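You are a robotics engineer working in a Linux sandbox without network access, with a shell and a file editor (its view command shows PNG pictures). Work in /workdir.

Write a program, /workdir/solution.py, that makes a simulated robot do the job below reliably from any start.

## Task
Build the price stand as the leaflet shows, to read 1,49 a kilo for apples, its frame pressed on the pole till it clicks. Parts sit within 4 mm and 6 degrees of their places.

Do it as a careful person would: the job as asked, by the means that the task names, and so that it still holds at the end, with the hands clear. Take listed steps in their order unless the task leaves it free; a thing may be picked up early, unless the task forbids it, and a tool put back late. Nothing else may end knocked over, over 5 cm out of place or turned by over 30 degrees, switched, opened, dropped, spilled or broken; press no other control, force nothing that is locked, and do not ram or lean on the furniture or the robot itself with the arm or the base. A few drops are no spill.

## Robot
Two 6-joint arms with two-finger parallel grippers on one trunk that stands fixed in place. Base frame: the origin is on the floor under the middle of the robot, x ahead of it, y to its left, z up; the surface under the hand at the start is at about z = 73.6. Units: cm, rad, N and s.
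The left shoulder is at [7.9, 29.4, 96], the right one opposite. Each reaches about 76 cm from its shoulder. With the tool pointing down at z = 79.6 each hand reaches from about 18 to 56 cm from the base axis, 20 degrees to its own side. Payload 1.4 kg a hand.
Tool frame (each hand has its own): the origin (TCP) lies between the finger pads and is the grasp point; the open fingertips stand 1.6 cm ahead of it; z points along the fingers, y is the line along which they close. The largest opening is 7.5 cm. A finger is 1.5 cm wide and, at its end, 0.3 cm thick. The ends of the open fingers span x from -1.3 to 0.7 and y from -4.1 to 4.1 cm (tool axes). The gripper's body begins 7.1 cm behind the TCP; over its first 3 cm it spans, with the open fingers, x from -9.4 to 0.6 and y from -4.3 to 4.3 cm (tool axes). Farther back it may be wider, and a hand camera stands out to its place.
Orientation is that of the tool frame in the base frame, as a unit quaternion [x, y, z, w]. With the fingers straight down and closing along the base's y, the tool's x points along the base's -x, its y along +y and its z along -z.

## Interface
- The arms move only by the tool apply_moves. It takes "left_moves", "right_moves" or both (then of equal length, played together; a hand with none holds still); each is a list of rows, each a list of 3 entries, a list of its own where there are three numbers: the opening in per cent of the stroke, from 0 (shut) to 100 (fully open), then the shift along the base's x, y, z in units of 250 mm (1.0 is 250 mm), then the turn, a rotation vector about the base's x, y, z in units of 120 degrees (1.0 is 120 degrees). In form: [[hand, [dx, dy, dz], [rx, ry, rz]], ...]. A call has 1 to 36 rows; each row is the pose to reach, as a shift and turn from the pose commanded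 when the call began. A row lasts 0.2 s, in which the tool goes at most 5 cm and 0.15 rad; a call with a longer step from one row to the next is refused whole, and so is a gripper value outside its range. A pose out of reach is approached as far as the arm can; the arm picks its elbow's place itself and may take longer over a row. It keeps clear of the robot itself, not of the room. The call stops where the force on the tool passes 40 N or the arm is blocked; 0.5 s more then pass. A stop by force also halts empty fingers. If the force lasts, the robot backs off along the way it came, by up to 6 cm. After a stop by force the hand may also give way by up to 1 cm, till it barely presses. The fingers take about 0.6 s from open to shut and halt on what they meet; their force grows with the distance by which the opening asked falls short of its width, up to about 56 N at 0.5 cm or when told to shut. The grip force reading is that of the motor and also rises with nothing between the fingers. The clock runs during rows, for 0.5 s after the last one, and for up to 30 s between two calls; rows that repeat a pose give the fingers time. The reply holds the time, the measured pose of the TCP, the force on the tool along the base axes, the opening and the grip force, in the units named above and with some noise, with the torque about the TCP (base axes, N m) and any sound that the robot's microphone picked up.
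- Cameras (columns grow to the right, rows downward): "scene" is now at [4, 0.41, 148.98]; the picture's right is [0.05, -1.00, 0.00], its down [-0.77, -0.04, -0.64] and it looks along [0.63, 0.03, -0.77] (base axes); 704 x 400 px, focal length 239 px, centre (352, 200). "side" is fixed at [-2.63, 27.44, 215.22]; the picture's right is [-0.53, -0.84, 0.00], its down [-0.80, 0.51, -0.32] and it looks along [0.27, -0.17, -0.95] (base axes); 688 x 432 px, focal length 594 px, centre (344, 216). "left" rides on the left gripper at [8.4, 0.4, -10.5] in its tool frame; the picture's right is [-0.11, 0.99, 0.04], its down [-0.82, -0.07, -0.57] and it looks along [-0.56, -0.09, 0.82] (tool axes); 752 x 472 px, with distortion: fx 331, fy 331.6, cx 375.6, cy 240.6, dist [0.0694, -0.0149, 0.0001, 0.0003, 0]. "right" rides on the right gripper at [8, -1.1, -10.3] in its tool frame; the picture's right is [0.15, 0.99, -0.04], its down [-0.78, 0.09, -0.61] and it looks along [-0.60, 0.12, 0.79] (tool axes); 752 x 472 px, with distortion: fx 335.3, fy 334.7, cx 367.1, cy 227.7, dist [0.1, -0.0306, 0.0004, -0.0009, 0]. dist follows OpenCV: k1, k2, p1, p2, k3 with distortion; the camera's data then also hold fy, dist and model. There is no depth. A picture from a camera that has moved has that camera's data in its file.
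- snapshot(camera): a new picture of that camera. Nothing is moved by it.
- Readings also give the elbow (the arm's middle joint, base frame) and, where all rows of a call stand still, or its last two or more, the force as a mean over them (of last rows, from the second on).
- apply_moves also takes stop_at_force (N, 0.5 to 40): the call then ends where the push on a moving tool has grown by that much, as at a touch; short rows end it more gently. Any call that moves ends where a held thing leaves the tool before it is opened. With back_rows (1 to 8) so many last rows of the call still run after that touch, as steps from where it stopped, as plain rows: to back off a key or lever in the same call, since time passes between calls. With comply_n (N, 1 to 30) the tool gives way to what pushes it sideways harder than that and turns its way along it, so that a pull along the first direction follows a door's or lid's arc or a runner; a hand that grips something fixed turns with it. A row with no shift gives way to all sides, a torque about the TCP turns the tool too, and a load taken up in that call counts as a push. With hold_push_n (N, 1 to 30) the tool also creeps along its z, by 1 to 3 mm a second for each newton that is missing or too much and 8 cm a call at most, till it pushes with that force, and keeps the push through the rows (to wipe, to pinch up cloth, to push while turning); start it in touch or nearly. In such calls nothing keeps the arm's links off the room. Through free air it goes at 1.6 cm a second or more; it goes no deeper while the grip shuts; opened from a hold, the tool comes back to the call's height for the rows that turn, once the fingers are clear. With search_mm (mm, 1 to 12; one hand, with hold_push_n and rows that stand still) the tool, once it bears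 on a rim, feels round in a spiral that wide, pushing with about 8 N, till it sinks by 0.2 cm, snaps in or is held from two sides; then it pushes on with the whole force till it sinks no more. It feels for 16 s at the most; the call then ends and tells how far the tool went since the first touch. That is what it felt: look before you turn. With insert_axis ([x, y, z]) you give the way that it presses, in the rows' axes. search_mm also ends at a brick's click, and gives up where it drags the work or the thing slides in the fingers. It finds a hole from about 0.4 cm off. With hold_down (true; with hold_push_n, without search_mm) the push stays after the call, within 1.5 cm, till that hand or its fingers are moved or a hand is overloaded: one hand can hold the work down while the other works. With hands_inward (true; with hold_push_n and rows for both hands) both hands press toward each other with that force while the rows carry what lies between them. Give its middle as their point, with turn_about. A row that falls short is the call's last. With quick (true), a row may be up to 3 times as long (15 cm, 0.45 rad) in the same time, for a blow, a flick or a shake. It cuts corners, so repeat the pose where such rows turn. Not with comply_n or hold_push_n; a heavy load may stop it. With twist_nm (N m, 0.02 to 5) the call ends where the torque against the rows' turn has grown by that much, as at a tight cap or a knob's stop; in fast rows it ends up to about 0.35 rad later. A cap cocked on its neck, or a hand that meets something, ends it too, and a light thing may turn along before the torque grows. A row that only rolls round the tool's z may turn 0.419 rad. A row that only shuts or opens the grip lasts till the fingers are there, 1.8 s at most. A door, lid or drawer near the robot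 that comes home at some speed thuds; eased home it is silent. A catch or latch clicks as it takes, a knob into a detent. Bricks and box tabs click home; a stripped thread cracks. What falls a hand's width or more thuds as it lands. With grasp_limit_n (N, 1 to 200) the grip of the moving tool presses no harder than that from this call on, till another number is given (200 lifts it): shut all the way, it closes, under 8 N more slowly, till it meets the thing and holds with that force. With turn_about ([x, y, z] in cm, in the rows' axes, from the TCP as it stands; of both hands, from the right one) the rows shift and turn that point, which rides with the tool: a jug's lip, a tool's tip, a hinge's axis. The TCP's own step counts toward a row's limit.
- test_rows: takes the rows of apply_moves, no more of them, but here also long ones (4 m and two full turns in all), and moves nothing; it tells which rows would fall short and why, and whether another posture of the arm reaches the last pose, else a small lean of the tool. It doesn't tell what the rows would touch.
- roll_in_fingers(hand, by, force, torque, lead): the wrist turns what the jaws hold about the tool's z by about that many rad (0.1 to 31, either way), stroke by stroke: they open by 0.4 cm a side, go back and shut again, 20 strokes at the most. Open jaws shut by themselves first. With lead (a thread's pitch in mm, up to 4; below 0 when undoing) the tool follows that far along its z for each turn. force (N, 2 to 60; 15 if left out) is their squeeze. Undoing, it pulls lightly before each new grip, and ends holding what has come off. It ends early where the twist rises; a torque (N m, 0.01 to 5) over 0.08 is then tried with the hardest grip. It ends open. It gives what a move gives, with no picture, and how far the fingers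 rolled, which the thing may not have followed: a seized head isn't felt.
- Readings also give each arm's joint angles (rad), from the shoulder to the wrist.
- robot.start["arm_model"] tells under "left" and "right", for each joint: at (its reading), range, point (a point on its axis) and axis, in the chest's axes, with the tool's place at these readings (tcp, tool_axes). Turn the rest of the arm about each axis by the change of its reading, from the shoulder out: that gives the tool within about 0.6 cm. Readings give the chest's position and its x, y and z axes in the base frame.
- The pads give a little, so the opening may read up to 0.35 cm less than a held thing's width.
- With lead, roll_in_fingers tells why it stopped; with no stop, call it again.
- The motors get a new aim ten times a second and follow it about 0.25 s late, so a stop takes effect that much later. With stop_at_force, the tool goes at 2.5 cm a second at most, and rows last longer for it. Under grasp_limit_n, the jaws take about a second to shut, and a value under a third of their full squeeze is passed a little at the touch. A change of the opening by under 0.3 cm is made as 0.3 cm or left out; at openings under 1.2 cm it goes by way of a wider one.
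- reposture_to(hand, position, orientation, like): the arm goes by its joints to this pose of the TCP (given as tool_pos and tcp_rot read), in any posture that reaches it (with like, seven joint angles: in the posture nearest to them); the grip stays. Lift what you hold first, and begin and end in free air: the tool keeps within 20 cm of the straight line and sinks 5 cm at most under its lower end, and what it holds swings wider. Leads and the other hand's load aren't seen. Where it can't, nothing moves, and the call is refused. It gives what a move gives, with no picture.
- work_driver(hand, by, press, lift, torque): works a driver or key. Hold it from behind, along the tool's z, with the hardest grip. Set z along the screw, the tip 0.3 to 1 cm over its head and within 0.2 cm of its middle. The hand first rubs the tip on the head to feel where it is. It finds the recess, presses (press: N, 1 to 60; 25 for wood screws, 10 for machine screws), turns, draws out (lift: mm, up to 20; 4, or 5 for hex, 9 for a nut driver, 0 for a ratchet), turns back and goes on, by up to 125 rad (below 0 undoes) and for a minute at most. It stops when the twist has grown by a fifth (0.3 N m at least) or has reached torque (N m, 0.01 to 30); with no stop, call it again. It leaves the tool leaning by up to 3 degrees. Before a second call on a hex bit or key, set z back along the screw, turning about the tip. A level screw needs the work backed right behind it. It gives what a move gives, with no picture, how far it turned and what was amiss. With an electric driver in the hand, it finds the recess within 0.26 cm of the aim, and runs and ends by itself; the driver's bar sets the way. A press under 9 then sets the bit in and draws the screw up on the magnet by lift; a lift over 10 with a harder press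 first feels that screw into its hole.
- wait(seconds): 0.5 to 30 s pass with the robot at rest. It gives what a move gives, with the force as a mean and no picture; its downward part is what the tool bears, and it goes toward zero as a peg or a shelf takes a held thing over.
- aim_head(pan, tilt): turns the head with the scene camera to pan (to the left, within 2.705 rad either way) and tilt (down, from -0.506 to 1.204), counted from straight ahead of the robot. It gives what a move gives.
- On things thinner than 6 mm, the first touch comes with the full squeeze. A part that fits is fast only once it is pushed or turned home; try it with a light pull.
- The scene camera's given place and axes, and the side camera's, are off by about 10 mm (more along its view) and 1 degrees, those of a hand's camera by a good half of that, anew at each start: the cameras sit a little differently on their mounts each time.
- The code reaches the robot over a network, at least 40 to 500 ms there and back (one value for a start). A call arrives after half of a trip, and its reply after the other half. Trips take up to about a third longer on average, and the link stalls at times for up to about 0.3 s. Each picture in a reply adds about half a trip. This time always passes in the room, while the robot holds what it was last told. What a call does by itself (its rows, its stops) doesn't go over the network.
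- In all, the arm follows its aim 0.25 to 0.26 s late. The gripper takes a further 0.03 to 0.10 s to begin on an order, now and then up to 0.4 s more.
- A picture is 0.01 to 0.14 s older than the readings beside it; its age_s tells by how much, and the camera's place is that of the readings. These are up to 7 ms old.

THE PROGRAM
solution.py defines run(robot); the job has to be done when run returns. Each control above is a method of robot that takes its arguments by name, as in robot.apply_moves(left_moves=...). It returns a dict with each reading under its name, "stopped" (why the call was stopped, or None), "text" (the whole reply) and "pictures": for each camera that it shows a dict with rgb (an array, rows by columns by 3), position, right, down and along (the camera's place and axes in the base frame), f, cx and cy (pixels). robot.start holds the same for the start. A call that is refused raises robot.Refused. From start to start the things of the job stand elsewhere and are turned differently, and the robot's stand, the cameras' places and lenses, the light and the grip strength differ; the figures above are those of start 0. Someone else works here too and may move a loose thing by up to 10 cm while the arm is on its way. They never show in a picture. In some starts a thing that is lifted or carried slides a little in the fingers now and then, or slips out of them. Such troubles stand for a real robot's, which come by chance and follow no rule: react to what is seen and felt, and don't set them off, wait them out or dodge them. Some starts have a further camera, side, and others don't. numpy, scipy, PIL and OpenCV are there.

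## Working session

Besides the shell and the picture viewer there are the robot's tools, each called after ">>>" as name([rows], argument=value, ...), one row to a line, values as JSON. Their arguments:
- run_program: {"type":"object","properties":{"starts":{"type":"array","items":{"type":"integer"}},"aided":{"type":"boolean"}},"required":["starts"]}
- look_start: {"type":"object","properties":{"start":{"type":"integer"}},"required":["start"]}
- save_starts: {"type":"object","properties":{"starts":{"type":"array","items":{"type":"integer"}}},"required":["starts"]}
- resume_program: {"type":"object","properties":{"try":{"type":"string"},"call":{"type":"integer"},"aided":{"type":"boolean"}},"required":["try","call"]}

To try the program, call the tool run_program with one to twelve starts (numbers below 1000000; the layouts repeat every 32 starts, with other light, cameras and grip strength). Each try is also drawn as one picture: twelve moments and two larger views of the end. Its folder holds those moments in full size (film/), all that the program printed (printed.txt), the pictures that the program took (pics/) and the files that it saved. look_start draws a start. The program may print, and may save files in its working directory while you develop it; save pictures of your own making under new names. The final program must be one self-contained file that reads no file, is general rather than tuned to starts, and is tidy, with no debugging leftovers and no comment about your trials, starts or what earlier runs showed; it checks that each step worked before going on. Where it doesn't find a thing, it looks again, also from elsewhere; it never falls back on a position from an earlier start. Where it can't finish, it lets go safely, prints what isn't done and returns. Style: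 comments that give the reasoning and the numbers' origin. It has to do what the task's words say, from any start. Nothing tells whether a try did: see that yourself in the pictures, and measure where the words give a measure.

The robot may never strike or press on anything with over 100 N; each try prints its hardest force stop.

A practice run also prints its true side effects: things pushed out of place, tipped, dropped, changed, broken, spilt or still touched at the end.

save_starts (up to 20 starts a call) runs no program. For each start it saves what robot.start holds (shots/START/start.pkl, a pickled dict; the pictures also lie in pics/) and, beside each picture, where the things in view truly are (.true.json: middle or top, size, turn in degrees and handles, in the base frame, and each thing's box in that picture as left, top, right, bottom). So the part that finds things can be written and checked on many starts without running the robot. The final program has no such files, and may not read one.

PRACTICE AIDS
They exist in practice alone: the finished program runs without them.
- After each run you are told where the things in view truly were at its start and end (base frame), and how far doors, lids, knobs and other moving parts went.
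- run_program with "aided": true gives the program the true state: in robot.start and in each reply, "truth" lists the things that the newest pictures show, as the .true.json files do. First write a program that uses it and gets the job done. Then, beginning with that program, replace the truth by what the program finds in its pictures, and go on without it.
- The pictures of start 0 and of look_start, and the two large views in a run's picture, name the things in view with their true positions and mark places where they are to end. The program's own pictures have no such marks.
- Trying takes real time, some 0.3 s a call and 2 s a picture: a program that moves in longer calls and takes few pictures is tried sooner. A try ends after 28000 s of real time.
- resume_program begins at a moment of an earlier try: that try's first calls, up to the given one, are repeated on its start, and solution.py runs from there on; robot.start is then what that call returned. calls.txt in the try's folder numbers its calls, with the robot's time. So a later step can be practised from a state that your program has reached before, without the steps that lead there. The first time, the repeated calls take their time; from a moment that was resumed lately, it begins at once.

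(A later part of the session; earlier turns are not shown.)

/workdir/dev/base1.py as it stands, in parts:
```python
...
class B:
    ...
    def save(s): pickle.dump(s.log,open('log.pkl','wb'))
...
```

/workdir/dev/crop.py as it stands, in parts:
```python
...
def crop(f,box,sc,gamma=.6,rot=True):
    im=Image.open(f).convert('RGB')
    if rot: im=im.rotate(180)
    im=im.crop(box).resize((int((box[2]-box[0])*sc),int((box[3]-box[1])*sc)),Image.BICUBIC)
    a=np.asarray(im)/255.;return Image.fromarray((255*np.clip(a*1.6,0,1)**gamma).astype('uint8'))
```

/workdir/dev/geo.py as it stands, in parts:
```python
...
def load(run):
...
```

```bash
cd /workdir; cat dev/base1.py; cat dev/geo.py; cat dev/geo_frame.py; cat dev/bundle.py; cat dev/geo_foot.py
```

```text
import numpy as np, pickle, cv2
from scipy.spatial.transform import Rotation as Rot
A=np.array
def rv(v): return Rot.from_rotvec(v).as_matrix()
def logR(R): return Rot.from_matrix(R).as_rotvec()
def Rx(a): c,s=np.cos(a),np.sin(a); return A([[1,0,0],[0,c,-s],[0,s,c]])
def Ry(a): c,s=np.cos(a),np.sin(a); return A([[c,0,s],[0,1,0],[-s,0,c]])
def Rz(a): c,s=np.cos(a),np.sin(a); return A([[c,-s,0],[s,c,0],[0,0,1]])
def T(R,p):
    M=np.eye(4);M[:3,:3]=R;M[:3,3]=p;return M
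DOWN=np.diag([-1.,1,-1]); rad=np.radians
SIDE={'left':1,'right':-1}
LO=A([-2.5,-1.536,.035,-1.536,-1.536,-2.059]);HI=A([2.5,2.059,3.054,1.536,1.536,2.059])
def fk(h,q):
    a,b,c,d,e,f=q
    R=Rz(a)@Ry(b+c+d)@Rx(e)@Rz(f)
    W=A([6,30*SIDE[h],96])+Rz(a)@(A([2,0,0])+Ry(b)@[0,0,26.4]+Ry(b+c)@[-6,0,24.5]+Ry(b+c+d)@[0,0,7.4])
    return T(R,W+R@[4.4,0,16.63])
def ik(h,M,margin=.03):
    R=M[:3,:3];W=M[:3,3]-R@[4.4,0,16.63]-[6,30*SIDE[h],96]
    a=np.arctan2(W[1],W[0]);N=Rz(-a)@R
    e=-np.arcsin(np.clip(N[1,2],-1,1));ph=np.arctan2(N[0,2],N[2,2])%(2*np.pi);f=np.arctan2(N[1,0],N[1,1])
    r=np.hypot(W[0],W[1])-2-7.4*np.sin(ph);z=W[2]-7.4*np.cos(ph)
    L1,L2,off=26.4,np.hypot(6,24.5),np.arctan2(6,24.5)
    k=(r*r+z*z-L1*L1-L2*L2)/(2*L1*L2)
    if abs(k)>.985: return None
    g=np.arccos(k);b=np.arctan2(r,z)-np.arctan2(L2*np.sin(g),L1+L2*np.cos(g));c=g+off
    q=A([a,b,c,ph-b-c,e,f])
    return q if np.all(q>LO+margin) and np.all(q<HI-margin) else None
def joints(h,r):
    q=r[h+'_joint angles'];s=SIDE[h]
    return A([-s*q[0],q[1],q[3],q[4],-s*(q[5]-np.pi/2),-s*q[6]])
def tool(h,r): return T(Rot.from_quat(r[h+'_tcp_rot']).as_matrix(),r[h+'_tool_pos'])
def camtool(st,h):
    c=st['pictures'][h];R=np.stack([c['right'],c['down'],c['along']],1);U,_,V=np.linalg.svd(R)
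    return np.linalg.inv(tool(h,st))@T(U@V,c['position'])
class B:
    def __init__(s,robot):
        s.r=robot; s.last=robot.start; s.log=[('start',robot.start)]
        s.cmd={h:tool(h,s.last) for h in SIDE}; s.g={'left':100,'right':100}; s.truth={t['name']:t for t in robot.start.get('truth',[])}
    def play(s,h,Ms,g=None,quiet=False,**kw):
        g=s.g[h] if g is None else g
        for i in range(0,len(Ms),36):
            C=s.cmd[h];rows=[[g,list((M[:3,3]-C[:3,3])/25),list(logR(M[:3,:3]@C[:3,:3].T)/(2*np.pi/3))] for M in Ms[i:i+36]]
            s.last=s.r.apply_moves(**{h+'_moves':rows},**kw); s.cmd[h]=Ms[i:i+36][-1]; s.g[h]=g
            short=[v for k,v in s.last.items() if 'out of reach' in k]
            if short or s.last['stopped']: print('SHORT',short,s.last['stopped']); s.cmd[h]=tool(h,s.last); break
        s.log.append(('go',{k:v for k,v in s.last.items() if k!='pictures'},h,s.cmd[h]))
        M=tool(h,s.last);C=s.cmd[h]
        if not quiet: print(h,'go',np.round(C[:3,3],2),'err',np.round(M[:3,3]-C[:3,3],2),np.round(np.degrees(logR(M[:3,:3]@C[:3,:3].T)),1),'F',s.last[h+'_ft_force'],'w',s.last[h+'_width'],s.last['stopped'],'t',s.last['t'])
        return s.last
    def line(s,h,M,g=None,v=3.,w=.13,hold=0,**kw):
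        C=s.cmd[h];d=M[:3,3]-C[:3,3];r=logR(M[:3,:3]@C[:3,:3].T)
        n=int(max(1,np.ceil(np.linalg.norm(d)/v),np.ceil(np.linalg.norm(r)/w)))
        return s.play(h,[T(rv(r*k/n)@C[:3,:3],C[:3,3]+d*k/n) for k in range(1,n+1)]+[M]*hold,g,**kw)
    def jgo(s,h,M,g=None,hold=2,**kw):
        q0=ik(h,s.cmd[h],-1);q1=ik(h,M)
        if q1 is None: print('NO IK',h,np.round(M[:3,3],1)); return
        n=1
        while True:
            Ms=[fk(h,q0+(q1-q0)*k/n) for k in range(n+1)]
            if all(np.linalg.norm(a[:3,3]-b[:3,3])<4 and np.linalg.norm(logR(a[:3,:3]@b[:3,:3].T))<.13 for a,b in zip(Ms,Ms[1:])): break
            n+=1
        return s.play(h,Ms[1:]+[M]*hold,g,**kw)
    def fix(s,h,M,n=2,**kw):
        for _ in range(n):
            X=tool(h,s.last);C=s.cmd[h]
            s.line(h,T(M[:3,:3]@X[:3,:3].T@C[:3,:3],C[:3,3]+M[:3,3]-X[:3,3]),hold=1,**kw)
    def grip(s,h,g,**kw): return s.play(h,[s.cmd[h]],g,**kw)
    def snap(s,c):
        r=s.r.snapshot(camera=c); s.log.append(('snap',r,c,s.last.get(c+'_width'),{k:v for k,v in s.last.items() if k not in('pictures','truth')}))
        s.truth.update({t['name']:t for t in r.get('truth',[])}); return r
    def save(s): pickle.dump(s.log,open('log.pkl','wb'))
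    def look(s,h,campos,target,roll=0):
        z=A(target,float)-campos; z/=np.linalg.norm(z)
        x=np.cross([0,0,1.],z); x/=np.linalg.norm(x); y=np.cross(z,x)
        return T(np.stack([x,y,z],1)@Rz(roll),campos)@np.linalg.inv(camtool(s.r.start,h))
exec(open('src/a_geom.py').read());exec(open('src/c_vision.py').read());exec(open('dev/bundle.py').read())
import pickle,glob,json
SC={int(k):v for k,v in json.load(open('dev/scales.json')).items()}
def tool(h,r): return pose(Rotation.from_quat(r[h+'_tcp_rot']).as_matrix(),r[h+'_tool_pos'])
def ring(o,i,z0,z1,r): return [[-o,-i,-o,o,z0,z1,r],[i,o,-o,o,z0,z1,r],[-i,i,-o,-i,z0,z1,r],[-i,i,i,o,z0,z1,r]]
def fingers(w):
    V=np.array([[.92,1.99,-5.08],[.76,.62,-1.4],[.55,.26,1.53],[.55,0,1.53],[-.53,0,1.57],[-1.8,0,.15],[-4.14,0,-3.5]])+[0,w/2,0]
    return Outline([V,V*[1,-1,1]])
def calib(st,h):
    v=View(st['pictures'][h]);C=inv(tool(h,st))@v.camera
    f=Fit();f.add_view('c',v,C,[.4,.4,.7,.01,.01,.01]);f.add_body('f',fingers(st[h+'_width']),np.eye(4))
    best_of(f,[{'c':shift(a,b,c)@C} for c in(-1.2,0,1.2) for a,b in((0,0),(.5,0),(-.5,0),(0,.5),(0,-.5))],(16,8,4,2))
    return f.poses['c'],f.quality()[0]
def mask(v,C,w):
    F=np.array([[.6,-.05,1.6],[.6,.3,1.6],[-.55,-.05,1.6],[-.55,.3,1.6],[-1.8,-.05,.15],[.76,.62,-1.4],[-6,-.05,-6.3]])+[0,w/2,0]
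    G=np.array([[.76,.62,-1.4],[.9,2.2,-5.1],[.8,2.4,-6.8],[.8,-.05,-6.8],[-6,-.05,-6.3],[-1.8,-.05,.15]])+[0,w/2,0]
    B=np.array([[x,y,z] for x in(.6,-6) for y in(-3.9,3.9) for z in(-6,-8)])
    m=np.zeros_like(v.free)
    for P in(F[:-1],F[:-1]*[1,-1,1],G,G*[1,-1,1],B):
        cv2.fillConvexPoly(m,cv2.convexHull(np.round(v.project(apply(inv(C),P))).astype(np.int32)),1)
    v.free&=1-cv2.dilate(m,np.ones((7,7),np.uint8))
def load(run):
    L=pickle.load(open(glob.glob(f'runs/{run}_*')[0]+'/log.pkl','rb'));st=L[0][1]
    C={h:calib(st,h)[0] for h in('left','right')};out=[];last=st
    for l in L[1:]:
        if l[0]=='go': last=l[1]
        else:
            h=list(l[1]['pictures'])[0]
            if h in C: out.append(dict(h=h,pic=l[1]['pictures'][h],r=last,truth={t['name']:t for t in l[1].get('truth',[])},C=C[h]))
    return out
def view(o):
    v=View(o['pic'],tool(o['h'],o['r'])@o['C']);mask(v,o['C'],o['r'][o['h']+'_width']);return v
TRIES=[pose(rz(a),[0,0,z]) for a in(-.08,-.04,0,.04,.08) for z in(-1,0,1)]
def boxpts(boxes,s,sh,f,v,name,m,x0boxes):
    b=np.array(boxes,float)*s;b0=np.array(x0boxes,float)*s;k=sh.box[m['index']];u=sh.u[m['index']]
    p=lambda b:b[k,0:6:2]+u*(b[k,1:6:2]-b[k,0:6:2])
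    off=m['points']-p(b0)
    return p(b)+off*(b[k,6]/np.maximum(b0[k,6],1e-6))[:,None]
def foot(x): return [[-6.5,6.5,-6.5,6.5,0,x[0],x[1]]]+ring(x[2],x[3],x[0],x[4],.03)
exec(open('dev/geo.py').read())
N='z1 z2 yb1 yb0 ym1 ym0 yl1 yl0 zm zd z3 pitch dw lw ew el sx sy0 sy1 hole fy0 fy1 r H L'.split()
x0=vec(2.0,2.6,.9,.6,.1,-.25,-.8,-1.1,6.6,5.8,3.1,4.62,.2,.5,.4,.7,1.0,-1.1,1.0,.5,-1.1,1.1,.04,7.4,9.45)
def frame(x):
    z1,z2,yb1,yb0,ym1,ym0,yl1,yl0,zm,zd,z3,pitch,dw,lw,ew,el,sx,sy0,sy1,hole,fy0,fy1,r,H,L=x
    B=[[-L,L,yl0,fy1,z1,z2],[-L,L,yb0,yb1,z2,H],[-L,L,ym0,ym1,z2,zm],[-L,L,yl0,yl1,z2,z3]]
    for s in(-1,1):
        a,b=sorted([s*L,s*(L-ew)]);B+=[[a,b,ym1,yb0,z2,H],[a,b,yl1,ym0,z2,zd]]
        a,b=sorted([s*L,s*(L-el)]);B+=[[a,b,yl0,yl1,z3,zd]]
    for c in(-pitch,0,pitch): B+=[[c-dw,c+dw,yl1,ym0,z2,zd],[c-lw,c+lw,yl0,yl1,z3,zd]]
    m=(sy0+sy1)/2
    B+=[[-sx,-hole,sy0,sy1,0,z1],[hole,sx,sy0,sy1,0,z1],[-hole,hole,sy0,m-hole,0,z1],[-hole,hole,m+hole,sy1,0,z1]]
    return [b+[r] for b in B]
if __name__=='__main__':
  x=x0.copy();s=SC[7];fits=[];sh=Shape(frame(x),s)
  O=load('008');O7=load('007')
  y=rad(82);lying=pose(rz(y)@rx(np.pi/2),[39.4,-4.4,74.4])@shift(0,0,-3.7*s)
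  y=rad(88);lying7=pose(rz(y)@rx(np.pi/2),[30.4,-3.8,74.4])@shift(0,0,-3.7*s)
  inh=None
  for run,o in [('8',o) for o in O]+[('7',o) for o in O7[1:]]:
    v=view(o);f=Fit();f.add_view('c',v,v.camera,[1,1,1,.08,.08,.08]);f.s=s
    held=run=='8' and o['r']['left_width']<6 and o['r']['left_tool_pos'][2]>80
    if held:
        if inh is None: inh=inv(tool('left',g['r']))@lying
        M=tool('left',o['r'])@inh;t=o['truth'].get('price frame')
        if not t: continue
        M[:3,3]+=t['centre']-apply(M,[0,0,3.7*s])
        M=shift(*t['centre'])@pose(rz(wrap(rad(t['yaw'])-yaw_of(M),np.pi)))@shift(*-np.array(t['centre']))@M
    else: M=lying if run=='8' else lying7;g=o if run=='8' else g
    f.add_body('b',sh,M)
    if held and o['h']=='right': f.add_block(Shape([[-9,.8,2.5,4.3,-8,-2,0],[-3,.7,2.5,3.2,-2,1.6,0]]),tool('left',o['r']),.2)
    if len(f.visible('c','b')[0])<70: continue
    tr=TRIES
    if held:
        c=apply(inv(v.camera)@M,[0,0,3.7]);tr=[shift(*c)@pose(rot([a,b,0]))@shift(*-c)@t for t in TRIES for a in(-.08,0,.08) for b in (0,)]
    best_of(f,[{'c':M} for M in search(f,'c',['b'],tr,50,best=8)]);v.maps={};f.held=held
    print(run,o['h'],held,np.round(f.quality(),2),end='; ')
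    if f.quality()[0]>.33: fits.append(f)
  for it in range(10):
    x,sd=schur(fits,lambda f,v,n,m,y:boxpts(frame(y),f.s,f.bodies[n][0],f,v,n,m,frame(x)),x,np.r_[np.full(len(x)-2,.2),.01,.002],x0)
    sh=Shape(frame(x),s)
    for f in fits: f.bodies['b']=(sh,)+f.bodies['b'][1:];f.solve((4,3,2) if it<6 else (2,2))
  print();print(' '.join(f'{n}={a:.3f}({b:.3f})' for n,a,b in zip(N,x,sd)),np.round([f.quality()[0] for f in fits],2))
  H=[f for f in fits if f.held];sheet([draw(f,'c',3,True,2) for f in H[1:12:2]+[f for f in fits if not f.held][-9::4]],width=1900)
# generic refinement of model parameters over several Fits (poses marginalised)
def schur(fits,points_of,x,sig,x0):
    """points_of(fit,v,name,m,x) -> carrier-frame points for the matches m"""
    n=len(x);Hs=np.diag(1/sig**2);gs=(x-x0)/sig**2
    for f in fits:
        names=[k for k in f.poses if k not in f.fixed];N=6*len(names)
        def stack():
            R=[];Js=[]
            for r,js in f.terms(.5):
                J=np.zeros((len(r),N))
                for k,j in js:
                    if k in f.slot: J[:,f.slot[k]]+=j
                R.append(r);Js.append(J)
            return np.concatenate(R),np.vstack(Js)
        r,J=stack();D=[np.zeros((6*len(f.ties),n))]
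        for (v,name),m in f.found.items():
            view=f.views[v];seen=inv(f.poses[v])@f.poses[f.bodies[name][1]]
            w=np.sqrt(m['weight']*m['strength'])/(1+(m['miss']/.75)**2)
            p0=view.project(apply(seen,points_of(f,v,name,m,x)));d=np.zeros((len(w),n))
            for i in range(n):
                y=x.copy();y[i]+=1e-3
                d[:,i]=w*np.sum((view.project(apply(seen,points_of(f,v,name,m,y)))-p0)*m['normals'],1)/1e-3
            D.append(d)
        D=np.vstack(D);K=np.linalg.inv(J.T@J+1e-6*np.eye(N))
        Hs+=D.T@D-D.T@J@K@J.T@D;gs+=D.T@r-D.T@J@K@J.T@r
    return x-np.linalg.solve(Hs,gs),np.sqrt(np.diag(np.linalg.inv(Hs)))
def draw(f,v,sc=2,box=None,gain=1.3):
    im=(255*np.clip(f.views[v].rgb/255.*gain,0,1)**.8).astype('uint8');im=cv2.resize(im,None,fx=sc,fy=sc,interpolation=cv2.INTER_CUBIC);allp=[]
    for name,b in f.bodies.items():
        if b[3] is not None and v not in b[3]: continue
        _,_,px,nn,w,idx=f.visible(v,name);m=f.found.get((v,name));allp.append(px)
        ok={} if m is None else dict(zip(m['index'],m['strength']*np.exp(-m['miss']**2)))
        for p,i in zip(px,idx):
            q=(p+.5)*sc-.5;o=ok.get(i,0)
            cv2.circle(im,(int(q[0]*16),int(q[1]*16)),int(16*min(1.2,.5*sc)),(0,255,0) if o>.3 else (255,0,0),-1,cv2.LINE_AA,4)
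    if box is True and allp and len(np.vstack(allp)):
        p=np.vstack(allp);box=np.r_[np.maximum(p.min(0)-12,0),p.max(0)+12].astype(int)
    if box is not None and box is not True: im=im[int(box[1]*sc):int(box[3]*sc),int(box[0]*sc):int(box[2]*sc)]
    return im if v=='scene' else im[::-1,::-1]
def sheet(ims,fn='pics/m.png',width=1600):
    rows=[[]]
    for im in ims:
        if sum(i.shape[1] for i in rows[-1])+im.shape[1]>width and rows[-1]: rows.append([])
        rows[-1].append(im)
    out=np.zeros((sum(max(i.shape[0] for i in r) for r in rows),max(sum(i.shape[1] for i in r) for r in rows),3),np.uint8);y=0
    for r in rows:
        x=0
        for i in r: out[y:y+i.shape[0],x:x+i.shape[1]]=i;x+=i.shape[1]
        y+=max(i.shape[0] for i in r)
    cv2.imwrite(fn,out[...,::-1])
exec(open('dev/geo.py').read())
x0=vec(.8,.2,1.2,.75,3.2);x=x0.copy()
sets=[('009',0,(42.3,10,73.6),-28,2),('004',0,(42.3,10,73.6),-28,1),('007',7,(56.3,-3.2,73.35),160,2),('008',7,(56.3,-3.2,73.35),160,1)]
fits=[]
for run,s,p,y,ev in sets:
    for o in load(run)[::ev]:
        v=view(o);f=Fit();f.add_view('c',v,v.camera,[1,1,1,.08,.08,.08]);f.add_body('b',Shape(foot(x),SC[s]),pose(rz(rad(y)),p));f.s=SC[s];f.o=o;f.run=run
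        if len(f.visible('c','b')[0])<70: continue
        best_of(f,[{'c':M} for M in search(f,'c',['b'],TRIES,50)]);v.maps={}
        if f.quality()[0]>.4: fits.append(f)
        e=tool(o['h'],o['r']);t=f.poses['c']@inv(o['C'])
        print(run,o['h'],np.round(f.quality(),2),np.round(t[:3,3]-e[:3,3],2),np.round(np.degrees(rotvec(e[:3,:3].T@t[:3,:3])),1))
for it in range(4):
    x,sd=schur(fits,lambda f,v,n,m,y:boxpts(foot(y),f.s,f.bodies[n][0],f,v,n,m,foot(x)),x,np.full(5,.2),x0)
    for f in fits: f.bodies['b']=(Shape(foot(x),f.s),)+f.bodies['b'][1:];f.solve((3,2))
    print(np.round(x,3),np.round(sd,3),np.mean([f.quality()[0] for f in fits]))
sheet([draw(f,'c',3,True) for f in fits[::len(fits)//5]])
```

View /workdir/start0/pics/000_scene.png

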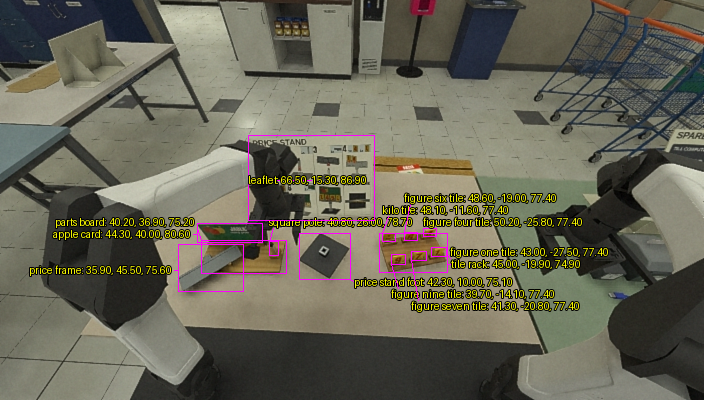

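View /workdir/start0/pics/000_side.png

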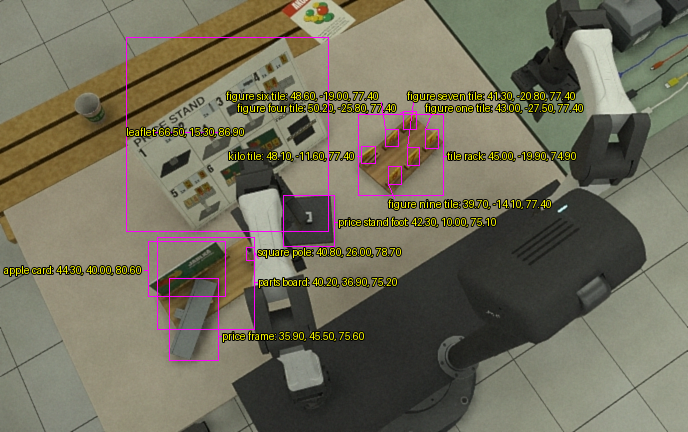

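```bash
cd /workdir; cat tab2.py; ls shots/0 shots/0/pics runs/004_start0 runs/004_start0/pics; cat shots/0/pics/*scene*.true.json | head -c 3000; cat dev/mont.py dev/crop.py; cat solution.py | tail -30
```

```text
import json,glob,pickle
import sys
for s in map(int,sys.argv[1:]):
    T={}
    for f in glob.glob(f'shots/{s}/pics/*.true.json'):
        for t in json.load(open(f))['things']: T[t['name']]=t
    o=f"{s:2d} ({s%32}) {len(glob.glob(f'shots/{s}/pics/*.true.json'))}cams "
    for n in ['price stand foot','square pole','price frame','parts board','tile rack']:
        t=T.get(n)
        if t: o+=f"| {n.split()[-1]} {t['centre'][0]:.0f},{t['centre'][1]:.0f} y{t['yaw']:.0f} t{t['tilt']} "
        else: o+='| none '
    t=T.get('price frame'); f=T['price stand foot']
    o+=f" s={f['size'][0]} fz={[round(z-f['foot_top_z'][0],1) for z in t['foot_top_z']] if t else None}"
    print(o)
runs/004_start0:
calls.txt
film
film.png
log.pkl
pics
printed.txt
solution.py

runs/004_start0/pics:
000_left.json
000_left.png
000_right.json
000_right.png
000_scene.json
000_scene.png
000_side.json
000_side.png
002_left.json
002_left.png
004_left.json
004_left.png
006_left.json
006_left.png
009_left.json
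009_left.png
011_left.json
011_left.png
014_left.json
014_left.png
017_left.json
017_left.png
019_left.json
019_left.png
021_right.json
021_right.png
022_scene.json
022_scene.png

shots/0:
pics
start.pkl

shots/0/pics:
000_left.json
000_left.png
000_left.true.json
000_right.json
000_right.png
000_right.true.json
000_scene.json
000_scene.png
000_scene.true.json
000_side.json
000_side.png
000_side.true.json
{"time_s": 0.0, "things": [{"name": "price stand foot", "centre": [42.3, 10.0, 75.1], "size": [12.5, 12.5, 3.1], "yaw": -28.0, "tilt": 0, "foot_top_z": [73.6, 76.7], "box": [299, 233, 350, 279]}, {"name": "square pole", "centre": [40.8, 26.0, 78.7], "size": [1.3, 1.3, 8.3], "yaw": -90.0, "tilt": 0, "foot_top_z": [74.6, 82.8], "box": [269, 241, 278, 255]}, {"name": "figure one tile", "centre": [43.0, -27.5, 77.4], "size": [3.9, 0.4, 5.6], "yaw": -76.0, "tilt": 3, "foot_top_z": [74.6, 80.2], "box": [431, 247, 446, 256]}, {"name": "figure four tile", "centre": [50.2, -25.8, 77.4], "size": [3.9, 0.4, 5.6], "yaw": -76.0, "tilt": 3, "foot_top_z": [74.6, 80.2], "box": [423, 228, 436, 236]}, {"name": "figure nine tile", "centre": [39.7, -14.1, 77.4], "size": [3.9, 0.4, 5.6], "yaw": -76.0, "tilt": 3, "foot_top_z": [74.6, 80.2], "box": [391, 254, 405, 264]}, {"name": "kilo tile", "centre": [48.1, -11.6, 77.4], "size": [3.9, 0.4, 5.6], "yaw": -85.0, "tilt": 4, "foot_top_z": [74.6, 80.2], "box": [382, 233, 395, 241]}, {"name": "apple card", "centre": [44.3, 40.0, 80.6], "size": [17.3, 0.4, 12.0], "yaw": -87.0, "tilt": 3, "foot_top_z": [74.6, 86.6], "box": [197, 223, 262, 242]}, {"name": "price frame", "centre": [35.9, 45.5, 75.6], "size": [18.2, 2.1, 7.1], "yaw": -48.0, "tilt": 90, "foot_top_z": [74.6, 76.7], "box": [178, 244, 243, 291]}, {"name": "parts board", "centre": [40.2, 36.9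, 75.2], "size": [26.0, 11.6, 3.3], "yaw": -87.0, "tilt": 0, "foot_top_z": [73.6, 76.9], "box": [201, 240, 286, 273]}, {"name": "leaflet", "centre": [66.5, 15.3, 86.9], "size": [42.0, 19.3, 26.5], "yaw": -84.0, "tilt": 0, "foot_top_z": [73.6, 100.1], "box": [248, 135, 374, 220]}, {"name": "figure seven tile", "centre": [41.3, -20.8, 77.4], "size": [3.9, 0.4, 5.6], "yaw": -76.0, "tilt": 3, "foot_top_z": [74.6, 80.2], "box": [411, 251, 426, 260]}, {"name": "tile rack", "centre": [45.0, -19.9, 74.9], "size": [20.2, 11.6, 2.7], "yaw": -76.0, "tilt": 0, "foot_top_z": [73.6, 76.3], "box": [379, 233, 447, 272]}, {"name": "figure six tile", "centre": [48.6, -19.0, 77.4], "size": [3.9, 0.4, 5.6], "yaw": -76.0, "tilt": 3, "foot_top_z": [74.6, 80.2], "box": [404, 232, 417, 240]}]}import sys
from PIL import Image,ImageDraw
# mont.py out cols scale files...
out,cols,sc=sys.argv[1],int(sys.argv[2]),float(sys.argv[3]);fs=sys.argv[4:]
w,h=int(752*sc),int(472*sc)
W=Image.new('RGB',(w*cols,h*((len(fs)+cols-1)//cols)))
for i,f in enumerate(fs):
    im=Image.open(f).convert('RGB')
    if 'scene' not in f and 'side' not in f: im=im.rotate(180)
    im=im.resize((w,h),Image.LANCZOS);ImageDraw.Draw(im).text((2,2),f.split('/')[-1],fill=(255,0,255))
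    W.paste(im,((i%cols)*w,(i//cols)*h))
W.save(out)
import sys,numpy as np
from PIL import Image,ImageDraw
def crop(f,box,sc,gamma=.6,rot=True):
    im=Image.open(f).convert('RGB')
    if rot: im=im.rotate(180)
    im=im.crop(box).resize((int((box[2]-box[0])*sc),int((box[3]-box[1])*sc)),Image.BICUBIC)
    a=np.asarray(im)/255.;return Image.fromarray((255*np.clip(a*1.6,0,1)**gamma).astype('uint8'))
            Ms=[fk(h,q0+(q1-q0)*k/n) for k in range(n+1)]
            if all(np.linalg.norm(a[:3,3]-b[:3,3])<4 and np.linalg.norm(logR(a[:3,:3]@b[:3,:3].T))<.13 for a,b in zip(Ms,Ms[1:])): break
            n+=1
        return s.play(h,Ms[1:]+[M]*hold,g,**kw)
    def fix(s,h,M,n=2,**kw):
        for _ in range(n):
            X=tool(h,s.last);C=s.cmd[h]
            s.line(h,T(M[:3,:3]@X[:3,:3].T@C[:3,:3],C[:3,3]+M[:3,3]-X[:3,3]),hold=1,**kw)
    def grip(s,h,g,**kw): return s.play(h,[s.cmd[h]],g,**kw)
    def snap(s,c):
        r=s.r.snapshot(camera=c); s.log.append(('snap',r,c,s.last.get(c+'_width'),{k:v for k,v in s.last.items() if k not in('pictures','truth')}))
        s.truth.update({t['name']:t for t in r.get('truth',[])}); return r
    def save(s): pickle.dump(s.log,open('log.pkl','wb'))
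    def look(s,h,campos,target,roll=0):
        z=A(target,float)-campos; z/=np.linalg.norm(z)
        x=np.cross([0,0,1.],z); x/=np.linalg.norm(x); y=np.cross(z,x)
        return T(np.stack([x,y,z],1)@Rz(roll),campos)@np.linalg.inv(camtool(s.r.start,h))
def run(robot):
    b=B(robot);h='left'
    M=T(Rz(rad(-30))@DOWN,[36,9,88]);b.jgo(h,M);q0=ik(h,M)
    def goq(q,hold=0):
        b.line(h,fk(h,q),hold=hold,quiet=True)
        return joints(h,b.last)
    for j in range(5):
        out=[];b.line(h,fk(h,q0),hold=2,quiet=True);m0=joints(h,b.last);p=[]
        for d in [.02]+list(np.arange(.03,.08,.002)):
            q=q0.copy();q[j]+=d;m=goq(q);out.append(m-m0);p.append(b.last['left_tool_pos'])
        out=A(out)*1000;print(j,out[:,j].round().astype(int).tolist(),'others range',np.ptp(out,axis=0).round().tolist());print('   mm',(10*np.linalg.norm(np.diff(p,axis=0),axis=1)).round(1).tolist())
        w=[robot.wait(seconds=s)['left_tool_pos'] for s in(.5,2,10)];print('   wait',p[-1],w)
    b.save()
```

```bash
cd /workdir; python3 dev/mont.py pics/m.png 3 0.85 runs/004_start0/pics/0{02,04,06,09,11,14,17,19}_left.png runs/004_start0/pics/021_right.png; python3 tab2.py $(seq 0 31)
```

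```text
 0 (0) 4cams | foot 42,10 y-28 t0 | pole 41,26 y-90 t0 | frame 36,46 y-48 t90 | board 40,37 y-87 t0 | rack 45,-20 y-76 t0  s=12.5 fz=[1.0, 3.1]
 1 (1) 4cams | foot 41,-0 y-21 t0 | pole 51,10 y-167 t0 | frame 40,26 y-130 t94 | board 50,21 y-86 t0 | rack 47,-30 y-99 t0  s=12.9 fz=[-0.1, 3.7]
 2 (2) 4cams | foot 40,0 y159 t0 | pole 47,15 y0 t0 | frame 38,34 y15 t94 | board 46,26 y-85 t0 | rack 50,-20 y-54 t0  s=13.1 fz=[-0.1, 4.0]
 3 (3) 4cams | foot 52,4 y-58 t0 | pole 52,18 y-83 t0 | frame 42,37 y51 t86 | board 51,30 y-83 t0 | rack 48,-21 y-69 t0  s=12.9 fz=[-0.2, 3.9]
 4 (4) 4cams | foot 53,2 y47 t0 | pole 54,24 y15 t0 | frame 43,20 y9 t90 | board 53,32 y-81 t0 | rack 45,-21 y-82 t0  s=12.3 fz=[0.0, 3.2]
 5 (5) 4cams | foot 33,-3 y-1 t0 | pole 54,3 y-83 t0 | frame 35,24 y96 t90 | board 53,15 y-83 t0 | rack 47,-19 y-111 t0  s=13.0 fz=[0.0, 2.2]
 6 (6) 4cams | foot 57,9 y59 t0 | pole 54,24 y-1 t0 | frame 42,11 y-68 t90 | board 54,34 y-85 t0 | rack 41,-14 y-106 t0  s=13.8 fz=[0.0, 2.3]
 7 (7) 4cams | foot 56,-3 y160 t0 | pole 46,20 y-124 t0 | frame 39,-4 y82 t90 | board 50,30 y-116 t0 | rack 53,-26 y-83 t0  s=12.3 fz=[0.0, 2.1]
 8 (8) 4cams | foot 48,-2 y-6 t0 | pole 45,16 y-23 t0 | frame 38,24 y157 t90 | board 48,25 y-107 t0 | rack 46,-23 y-126 t0  s=12.0 fz=[0.0, 3.4]
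 9 (9) 4cams | foot 34,-6 y93 t0 | pole 47,9 y15 t0 | frame 35,20 y-32 t93 | board 45,20 y-78 t0 | rack 39,-30 y-69 t0  s=12.9 fz=[-0.1, 3.7]
10 (10) 4cams | foot 58,8 y134 t0 | pole 47,24 y-110 t0 | frame 35,25 y-108 t90 | board 50,36 y-104 t0 | rack 46,-18 y-79 t0  s=13.5 fz=[0.0, 2.3]
11 (11) 4cams | foot 51,1 y175 t0 | pole 46,15 y-81 t0 | frame 74,32 y93 t90 | board 46,26 y-89 t0 | rack 42,-24 y-78 t0  s=12.6 fz=[0.0, 2.1]
12 (12) 4cams | foot 46,-3 y-3 t0 | pole 51,17 y-84 t0 | frame 66,23 y92 t90 | board 52,28 y-91 t0 | rack 56,-28 y-79 t0  s=13.3 fz=[0.0, 2.3]
13 (13) 4cams | foot 52,-3 y2 t0 | pole 47,20 y174 t0 | frame 36,32 y-41 t93 | board 46,31 y-87 t0 | rack 47,-24 y-88 t0  s=13.3 fz=[-0.1, 3.7]
14 (14) 4cams | foot 38,9 y4 t0 | pole 42,21 y92 t0 | frame 32,31 y103 t83 | board 41,33 y-82 t0 | rack 39,-14 y-72 t0  s=13.3 fz=[-0.3, 3.5]
15 (15) 4cams | foot 36,10 y-6 t0 | pole 46,22 y160 t0 | frame 41,35 y-19 t89 | board 51,32 y-118 t0 | rack 46,-21 y-112 t0  s=12.6 fz=[0.0, 3.5]
16 (16) 4cams | foot 45,2 y-135 t0 | pole 44,16 y-99 t0 | frame 58,24 y87 t90 | board 45,29 y-94 t0 | rack 46,-25 y-127 t0  s=14.1 fz=[0.0, 2.4]
17 (17) 4cams | foot 45,6 y-105 t0 | pole 57,21 y1 t0 | frame 48,32 y-120 t95 | board 58,33 y-96 t0 | rack 40,-16 y-64 t0  s=13.1 fz=[-0.1, 3.6]
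18 (18) 4cams | foot 29,12 y178 t0 | pole 42,28 y-163 t0 | frame 30,33 y-80 t98 | board 38,39 y-68 t0 | rack 47,-15 y-108 t0  s=13.5 fz=[-0.2, 3.7]
19 (19) 4cams | foot 58,-1 y98 t0 | pole 58,22 y-64 t0 | frame 39,13 y-138 t90 | board 54,29 y-61 t0 | rack 47,-22 y-120 t0  s=12.0 fz=[0.0, 2.0]
20 (20) 4cams | foot 47,8 y-95 t0 | pole 48,30 y152 t0 | frame 42,46 y18 t83 | board 54,38 y-122 t0 | rack 48,-18 y-82 t0  s=13.8 fz=[-0.3, 3.6]
21 (21) 4cams | foot 38,-8 y-3 t0 | pole 58,3 y89 t0 | frame 49,28 y32 t81 | board 59,14 y-97 t0 | rack 51,-31 y-137 t0  s=13.2 fz=[-0.3, 3.7]
22 (22) 4cams | foot 40,8 y143 t0 | pole 42,29 y-162 t0 | frame 32,35 y-159 t94 | board 40,41 y-77 t0 | rack 46,-18 y-115 t0  s=14.0 fz=[-0.1, 4.2]
23 (23) 4cams | foot 36,6 y-176 t0 | pole 45,35 y45 t0 | frame 34,30 y69 t90 | board 38,44 y-51 t0 | rack 54,0 y-96 t0  s=12.6 fz=[0.0, 3.3]
24 (24) 4cams | foot 49,7 y40 t0 | pole 42,25 y80 t0 | frame 66,21 y92 t90 | board 44,36 y-100 t0 | rack 47,-16 y-88 t0  s=12.9 fz=[0.0, 2.2]
25 (25) 4cams | foot 41,10 y-117 t0 | pole 52,23 y160 t0 | frame 34,47 y100 t90 | board 56,33 y-108 t0 | rack 42,-21 y-84 t0  s=12.4 fz=[0.0, 2.1]
26 (26) 4cams | foot 34,-2 y-10 t0 | pole 52,17 y71 t0 | frame 34,21 y-35 t90 | board 54,25 y-101 t0 | rack 34,-22 y-94 t0  s=12.3 fz=[0.0, 2.1]
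27 (27) 4cams | foot 58,8 y93 t0 | pole 52,20 y105 t0 | frame 40,40 y-22 t95 | board 50,30 y-76 t0 | rack 50,-21 y-85 t0  s=12.3 fz=[-0.1, 3.9]
28 (28) 4cams | foot 38,8 y11 t0 | pole 41,20 y69 t0 | frame 37,36 y11 t88 | board 45,30 y-111 t0 | rack 47,-22 y-46 t0  s=12.1 fz=[-0.1, 3.4]
29 (29) 4cams | foot 41,-12 y-19 t0 | pole 49,9 y106 t0 | frame 38,24 y42 t90 | board 47,21 y-82 t0 | rack 42,-32 y-42 t0  s=13.2 fz=[0.0, 3.8]
30 (30) 4cams | foot 49,6 y-101 t0 | pole 58,24 y105 t0 | frame 46,28 y-20 t92 | board 56,36 y-82 t0 | rack 47,-18 y-71 t0  s=13.5 fz=[-0.1, 3.7]
31 (31) 4cams | foot 58,-5 y124 t0 | pole 55,16 y106 t0 | frame 41,17 y56 t90 | board 51,27 y-67 t0 | rack 51,-28 y-88 t0  s=13.5 fz=[0.0, 3.4]
```

View /workdir/pics/m.png

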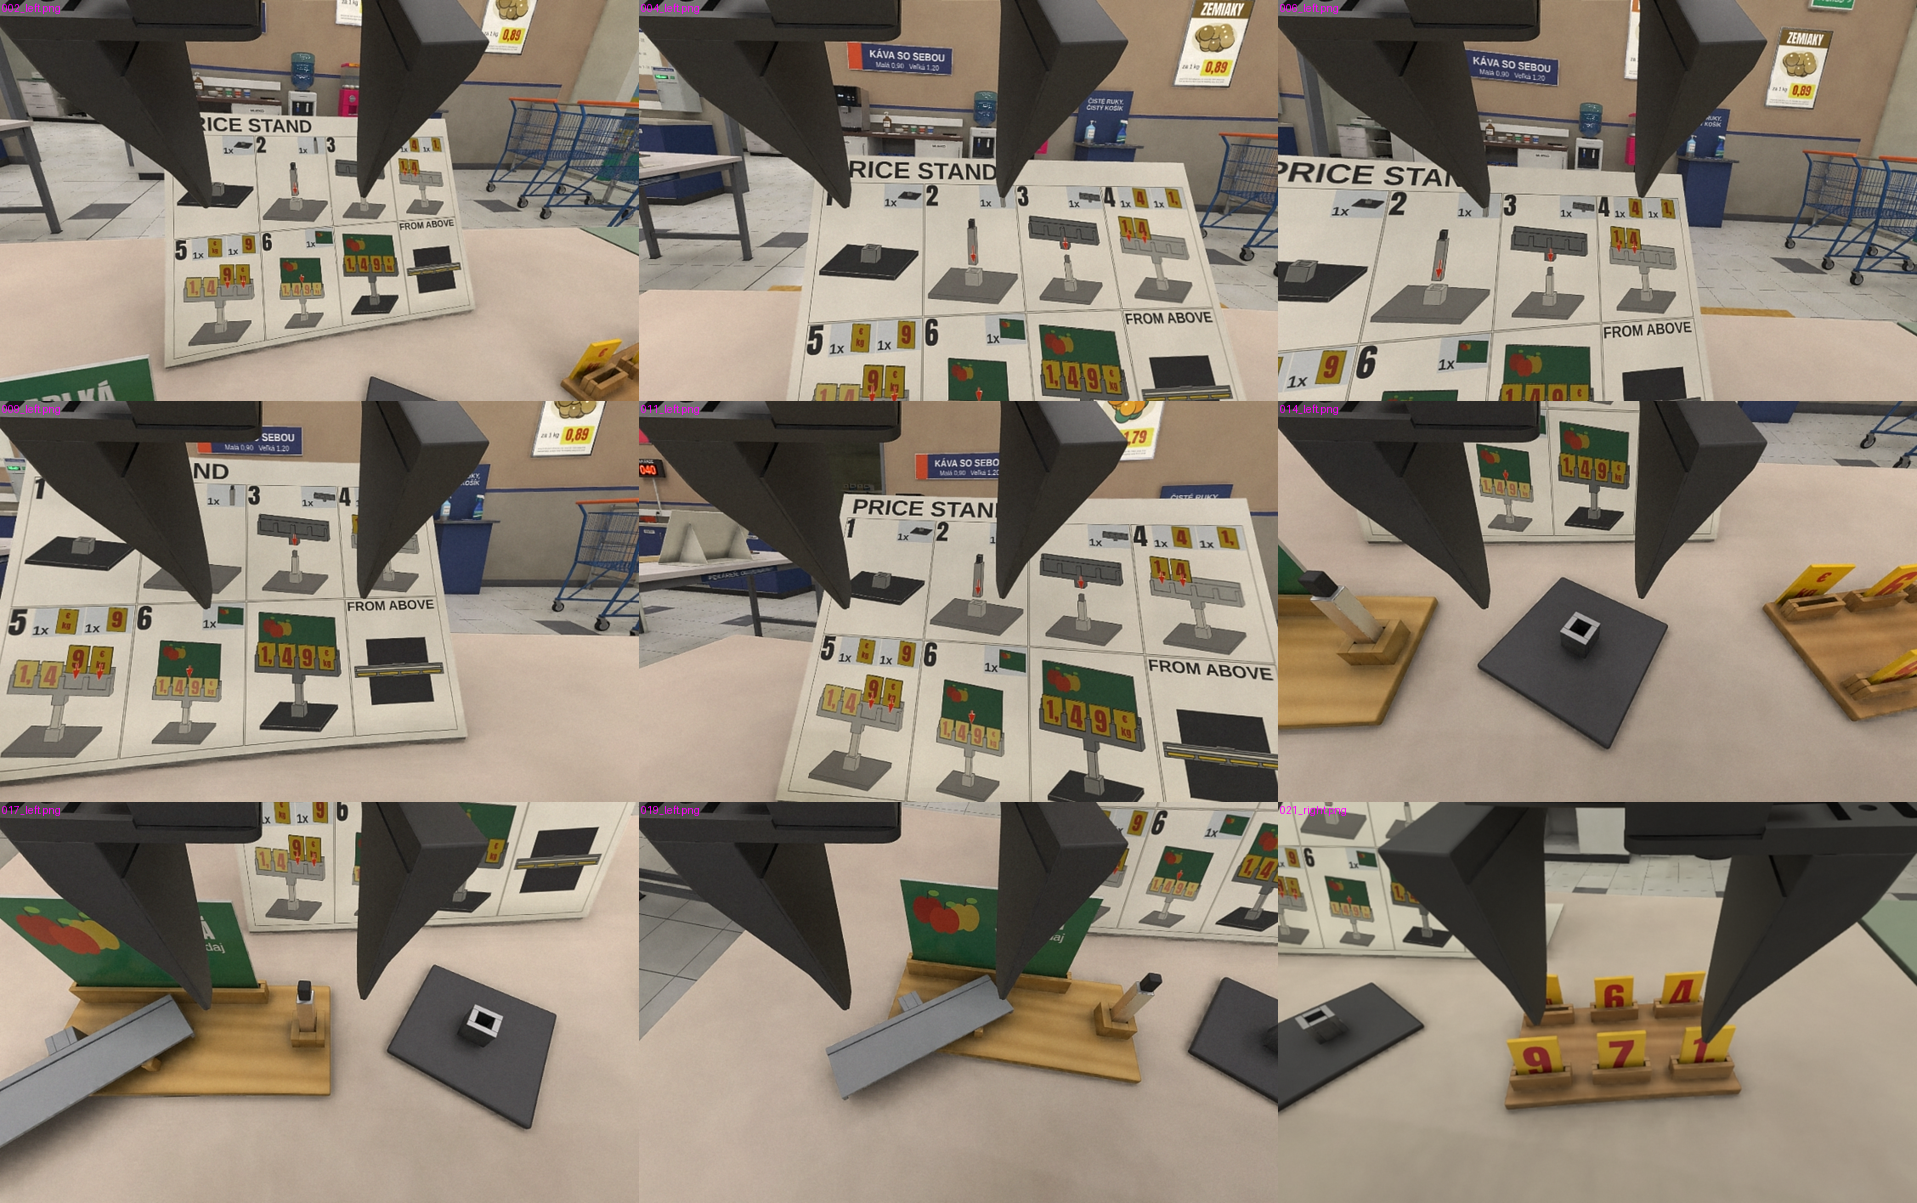

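```bash
cd /workdir; python3 - <<'E'
import json,glob
from PIL import Image
ims=[]
for s in (1,33,65,15,43,75):
  for c in ('scene','side','right','left'):
    f=f'shots/{s}/pics/000_{c}.png'
    try: T=json.load(open(f.replace('.png','.true.json')))['things']
    except: continue
    r=[t for t in T if t['name']=='tile rack']
    if not r: continue
    b=r[0]['box'];w=b[2]-b[0];h=b[3]-b[1]
    if w<50 or h<25: continue
    im=Image.open(f).convert('RGB').crop((b[0]-12,b[1]-15,b[2]+12,b[3]+15))
    if c in('left','right'): im=im.rotate(180)
    k=min(400/im.width,330/im.height);ims.append(im.resize((int(im.width*k),int(im.height*k)),Image.BICUBIC));print(s,c,[(t['name'][:11],t['yaw']) for t in T if 'tile' in t['name']] if c=='scene' else '')
W=Image.new('RGB',(1600,330*((len(ims)+3)//4)))
for i,im in enumerate(ims): W.paste(im,(i%4*400,i//4*330))
W.save('pics/m.png')
E
ls runs/008_start7/film runs/008_start7/pics | head -80 | tr '\n' ' '
```

```text
1 scene [('figure one ', -99.0), ('figure four', -99.0), ('figure nine', 79.0), ('kilo tile', 81.0), ('figure seve', -99.0), ('tile rack', -99.0), ('figure six ', -99.0)]
1 side 
1 right 
1 left 
33 scene [('figure one ', -99.0), ('figure four', -99.0), ('figure nine', 79.0), ('kilo tile', 81.0), ('figure seve', -99.0), ('figure six ', -99.0), ('tile rack', -99.0)]
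33 side 
33 right 
33 left 
65 scene [('figure one ', -99.0), ('figure four', -99.0), ('figure nine', 79.0), ('kilo tile', 81.0), ('figure seve', -99.0), ('tile rack', -99.0), ('figure six ', -99.0)]
65 side 
65 right 
65 left 
15 scene [('figure one ', 68.0), ('figure four', -112.0), ('figure nine', -112.0), ('kilo tile', 68.0), ('figure seve', -112.0), ('figure six ', -112.0), ('tile rack', -112.0)]
15 side 
15 right 
15 left 
43 scene [('figure one ', -78.0), ('figure four', -78.0), ('figure nine', -78.0), ('kilo tile', -72.0), ('figure seve', -78.0), ('figure six ', -78.0), ('tile rack', -78.0)]
43 side 
43 right 
43 left 
75 scene [('figure one ', -78.0), ('figure four', -78.0), ('figure nine', -78.0), ('kilo tile', -72.0), ('figure seve', -78.0), ('tile rack', -78.0), ('figure six ', -78.0)]
75 side 
75 right 
runs/008_start7/film: 00_0s.png 01_6s.png 02_18s.png 03_23s.png 04_38s.png 05_44s.png 06_57s.png 07_67s.png 08_75s.png 09_81s.png 10_92s.png 11_93s.png  runs/008_start7/pics: 000_left.json 000_left.png 000_right.json 000_right.png 000_scene.json 000_scene.png 000_side.json 000_side.png 002_left.json 002_left.png 005_left.json 005_left.png 009_left.json 009_left.png 014_left.json 014_left.png 016_left.json 016_left.png 019_left.json 019_left.png 021_left.json 021_left.png 022_scene.json 022_scene.png 024_right.json 024_right.png 027_right.json 027_right.png 029_right.json 029_right.png 031_right.json 031_right.png 034_right.json 034_right.png 036_right.json 036_right.png 038_right.json 038_right.png 041_right.json 041_right.png 043_right.json 043_right.png 046_right.json 046_right.png 048_right.json 048_right.png 050_right.json 050_right.png 053_right.json 053_right.png 055_right.json 055_right.png 057_right.json 057_right.png 061_left.json 061_left.png 062_scene.json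 062_scene.png 064_right.json 064_right.png 066_right.json 066_right.png 069_right.json 069_right.png 071_right.json 
```

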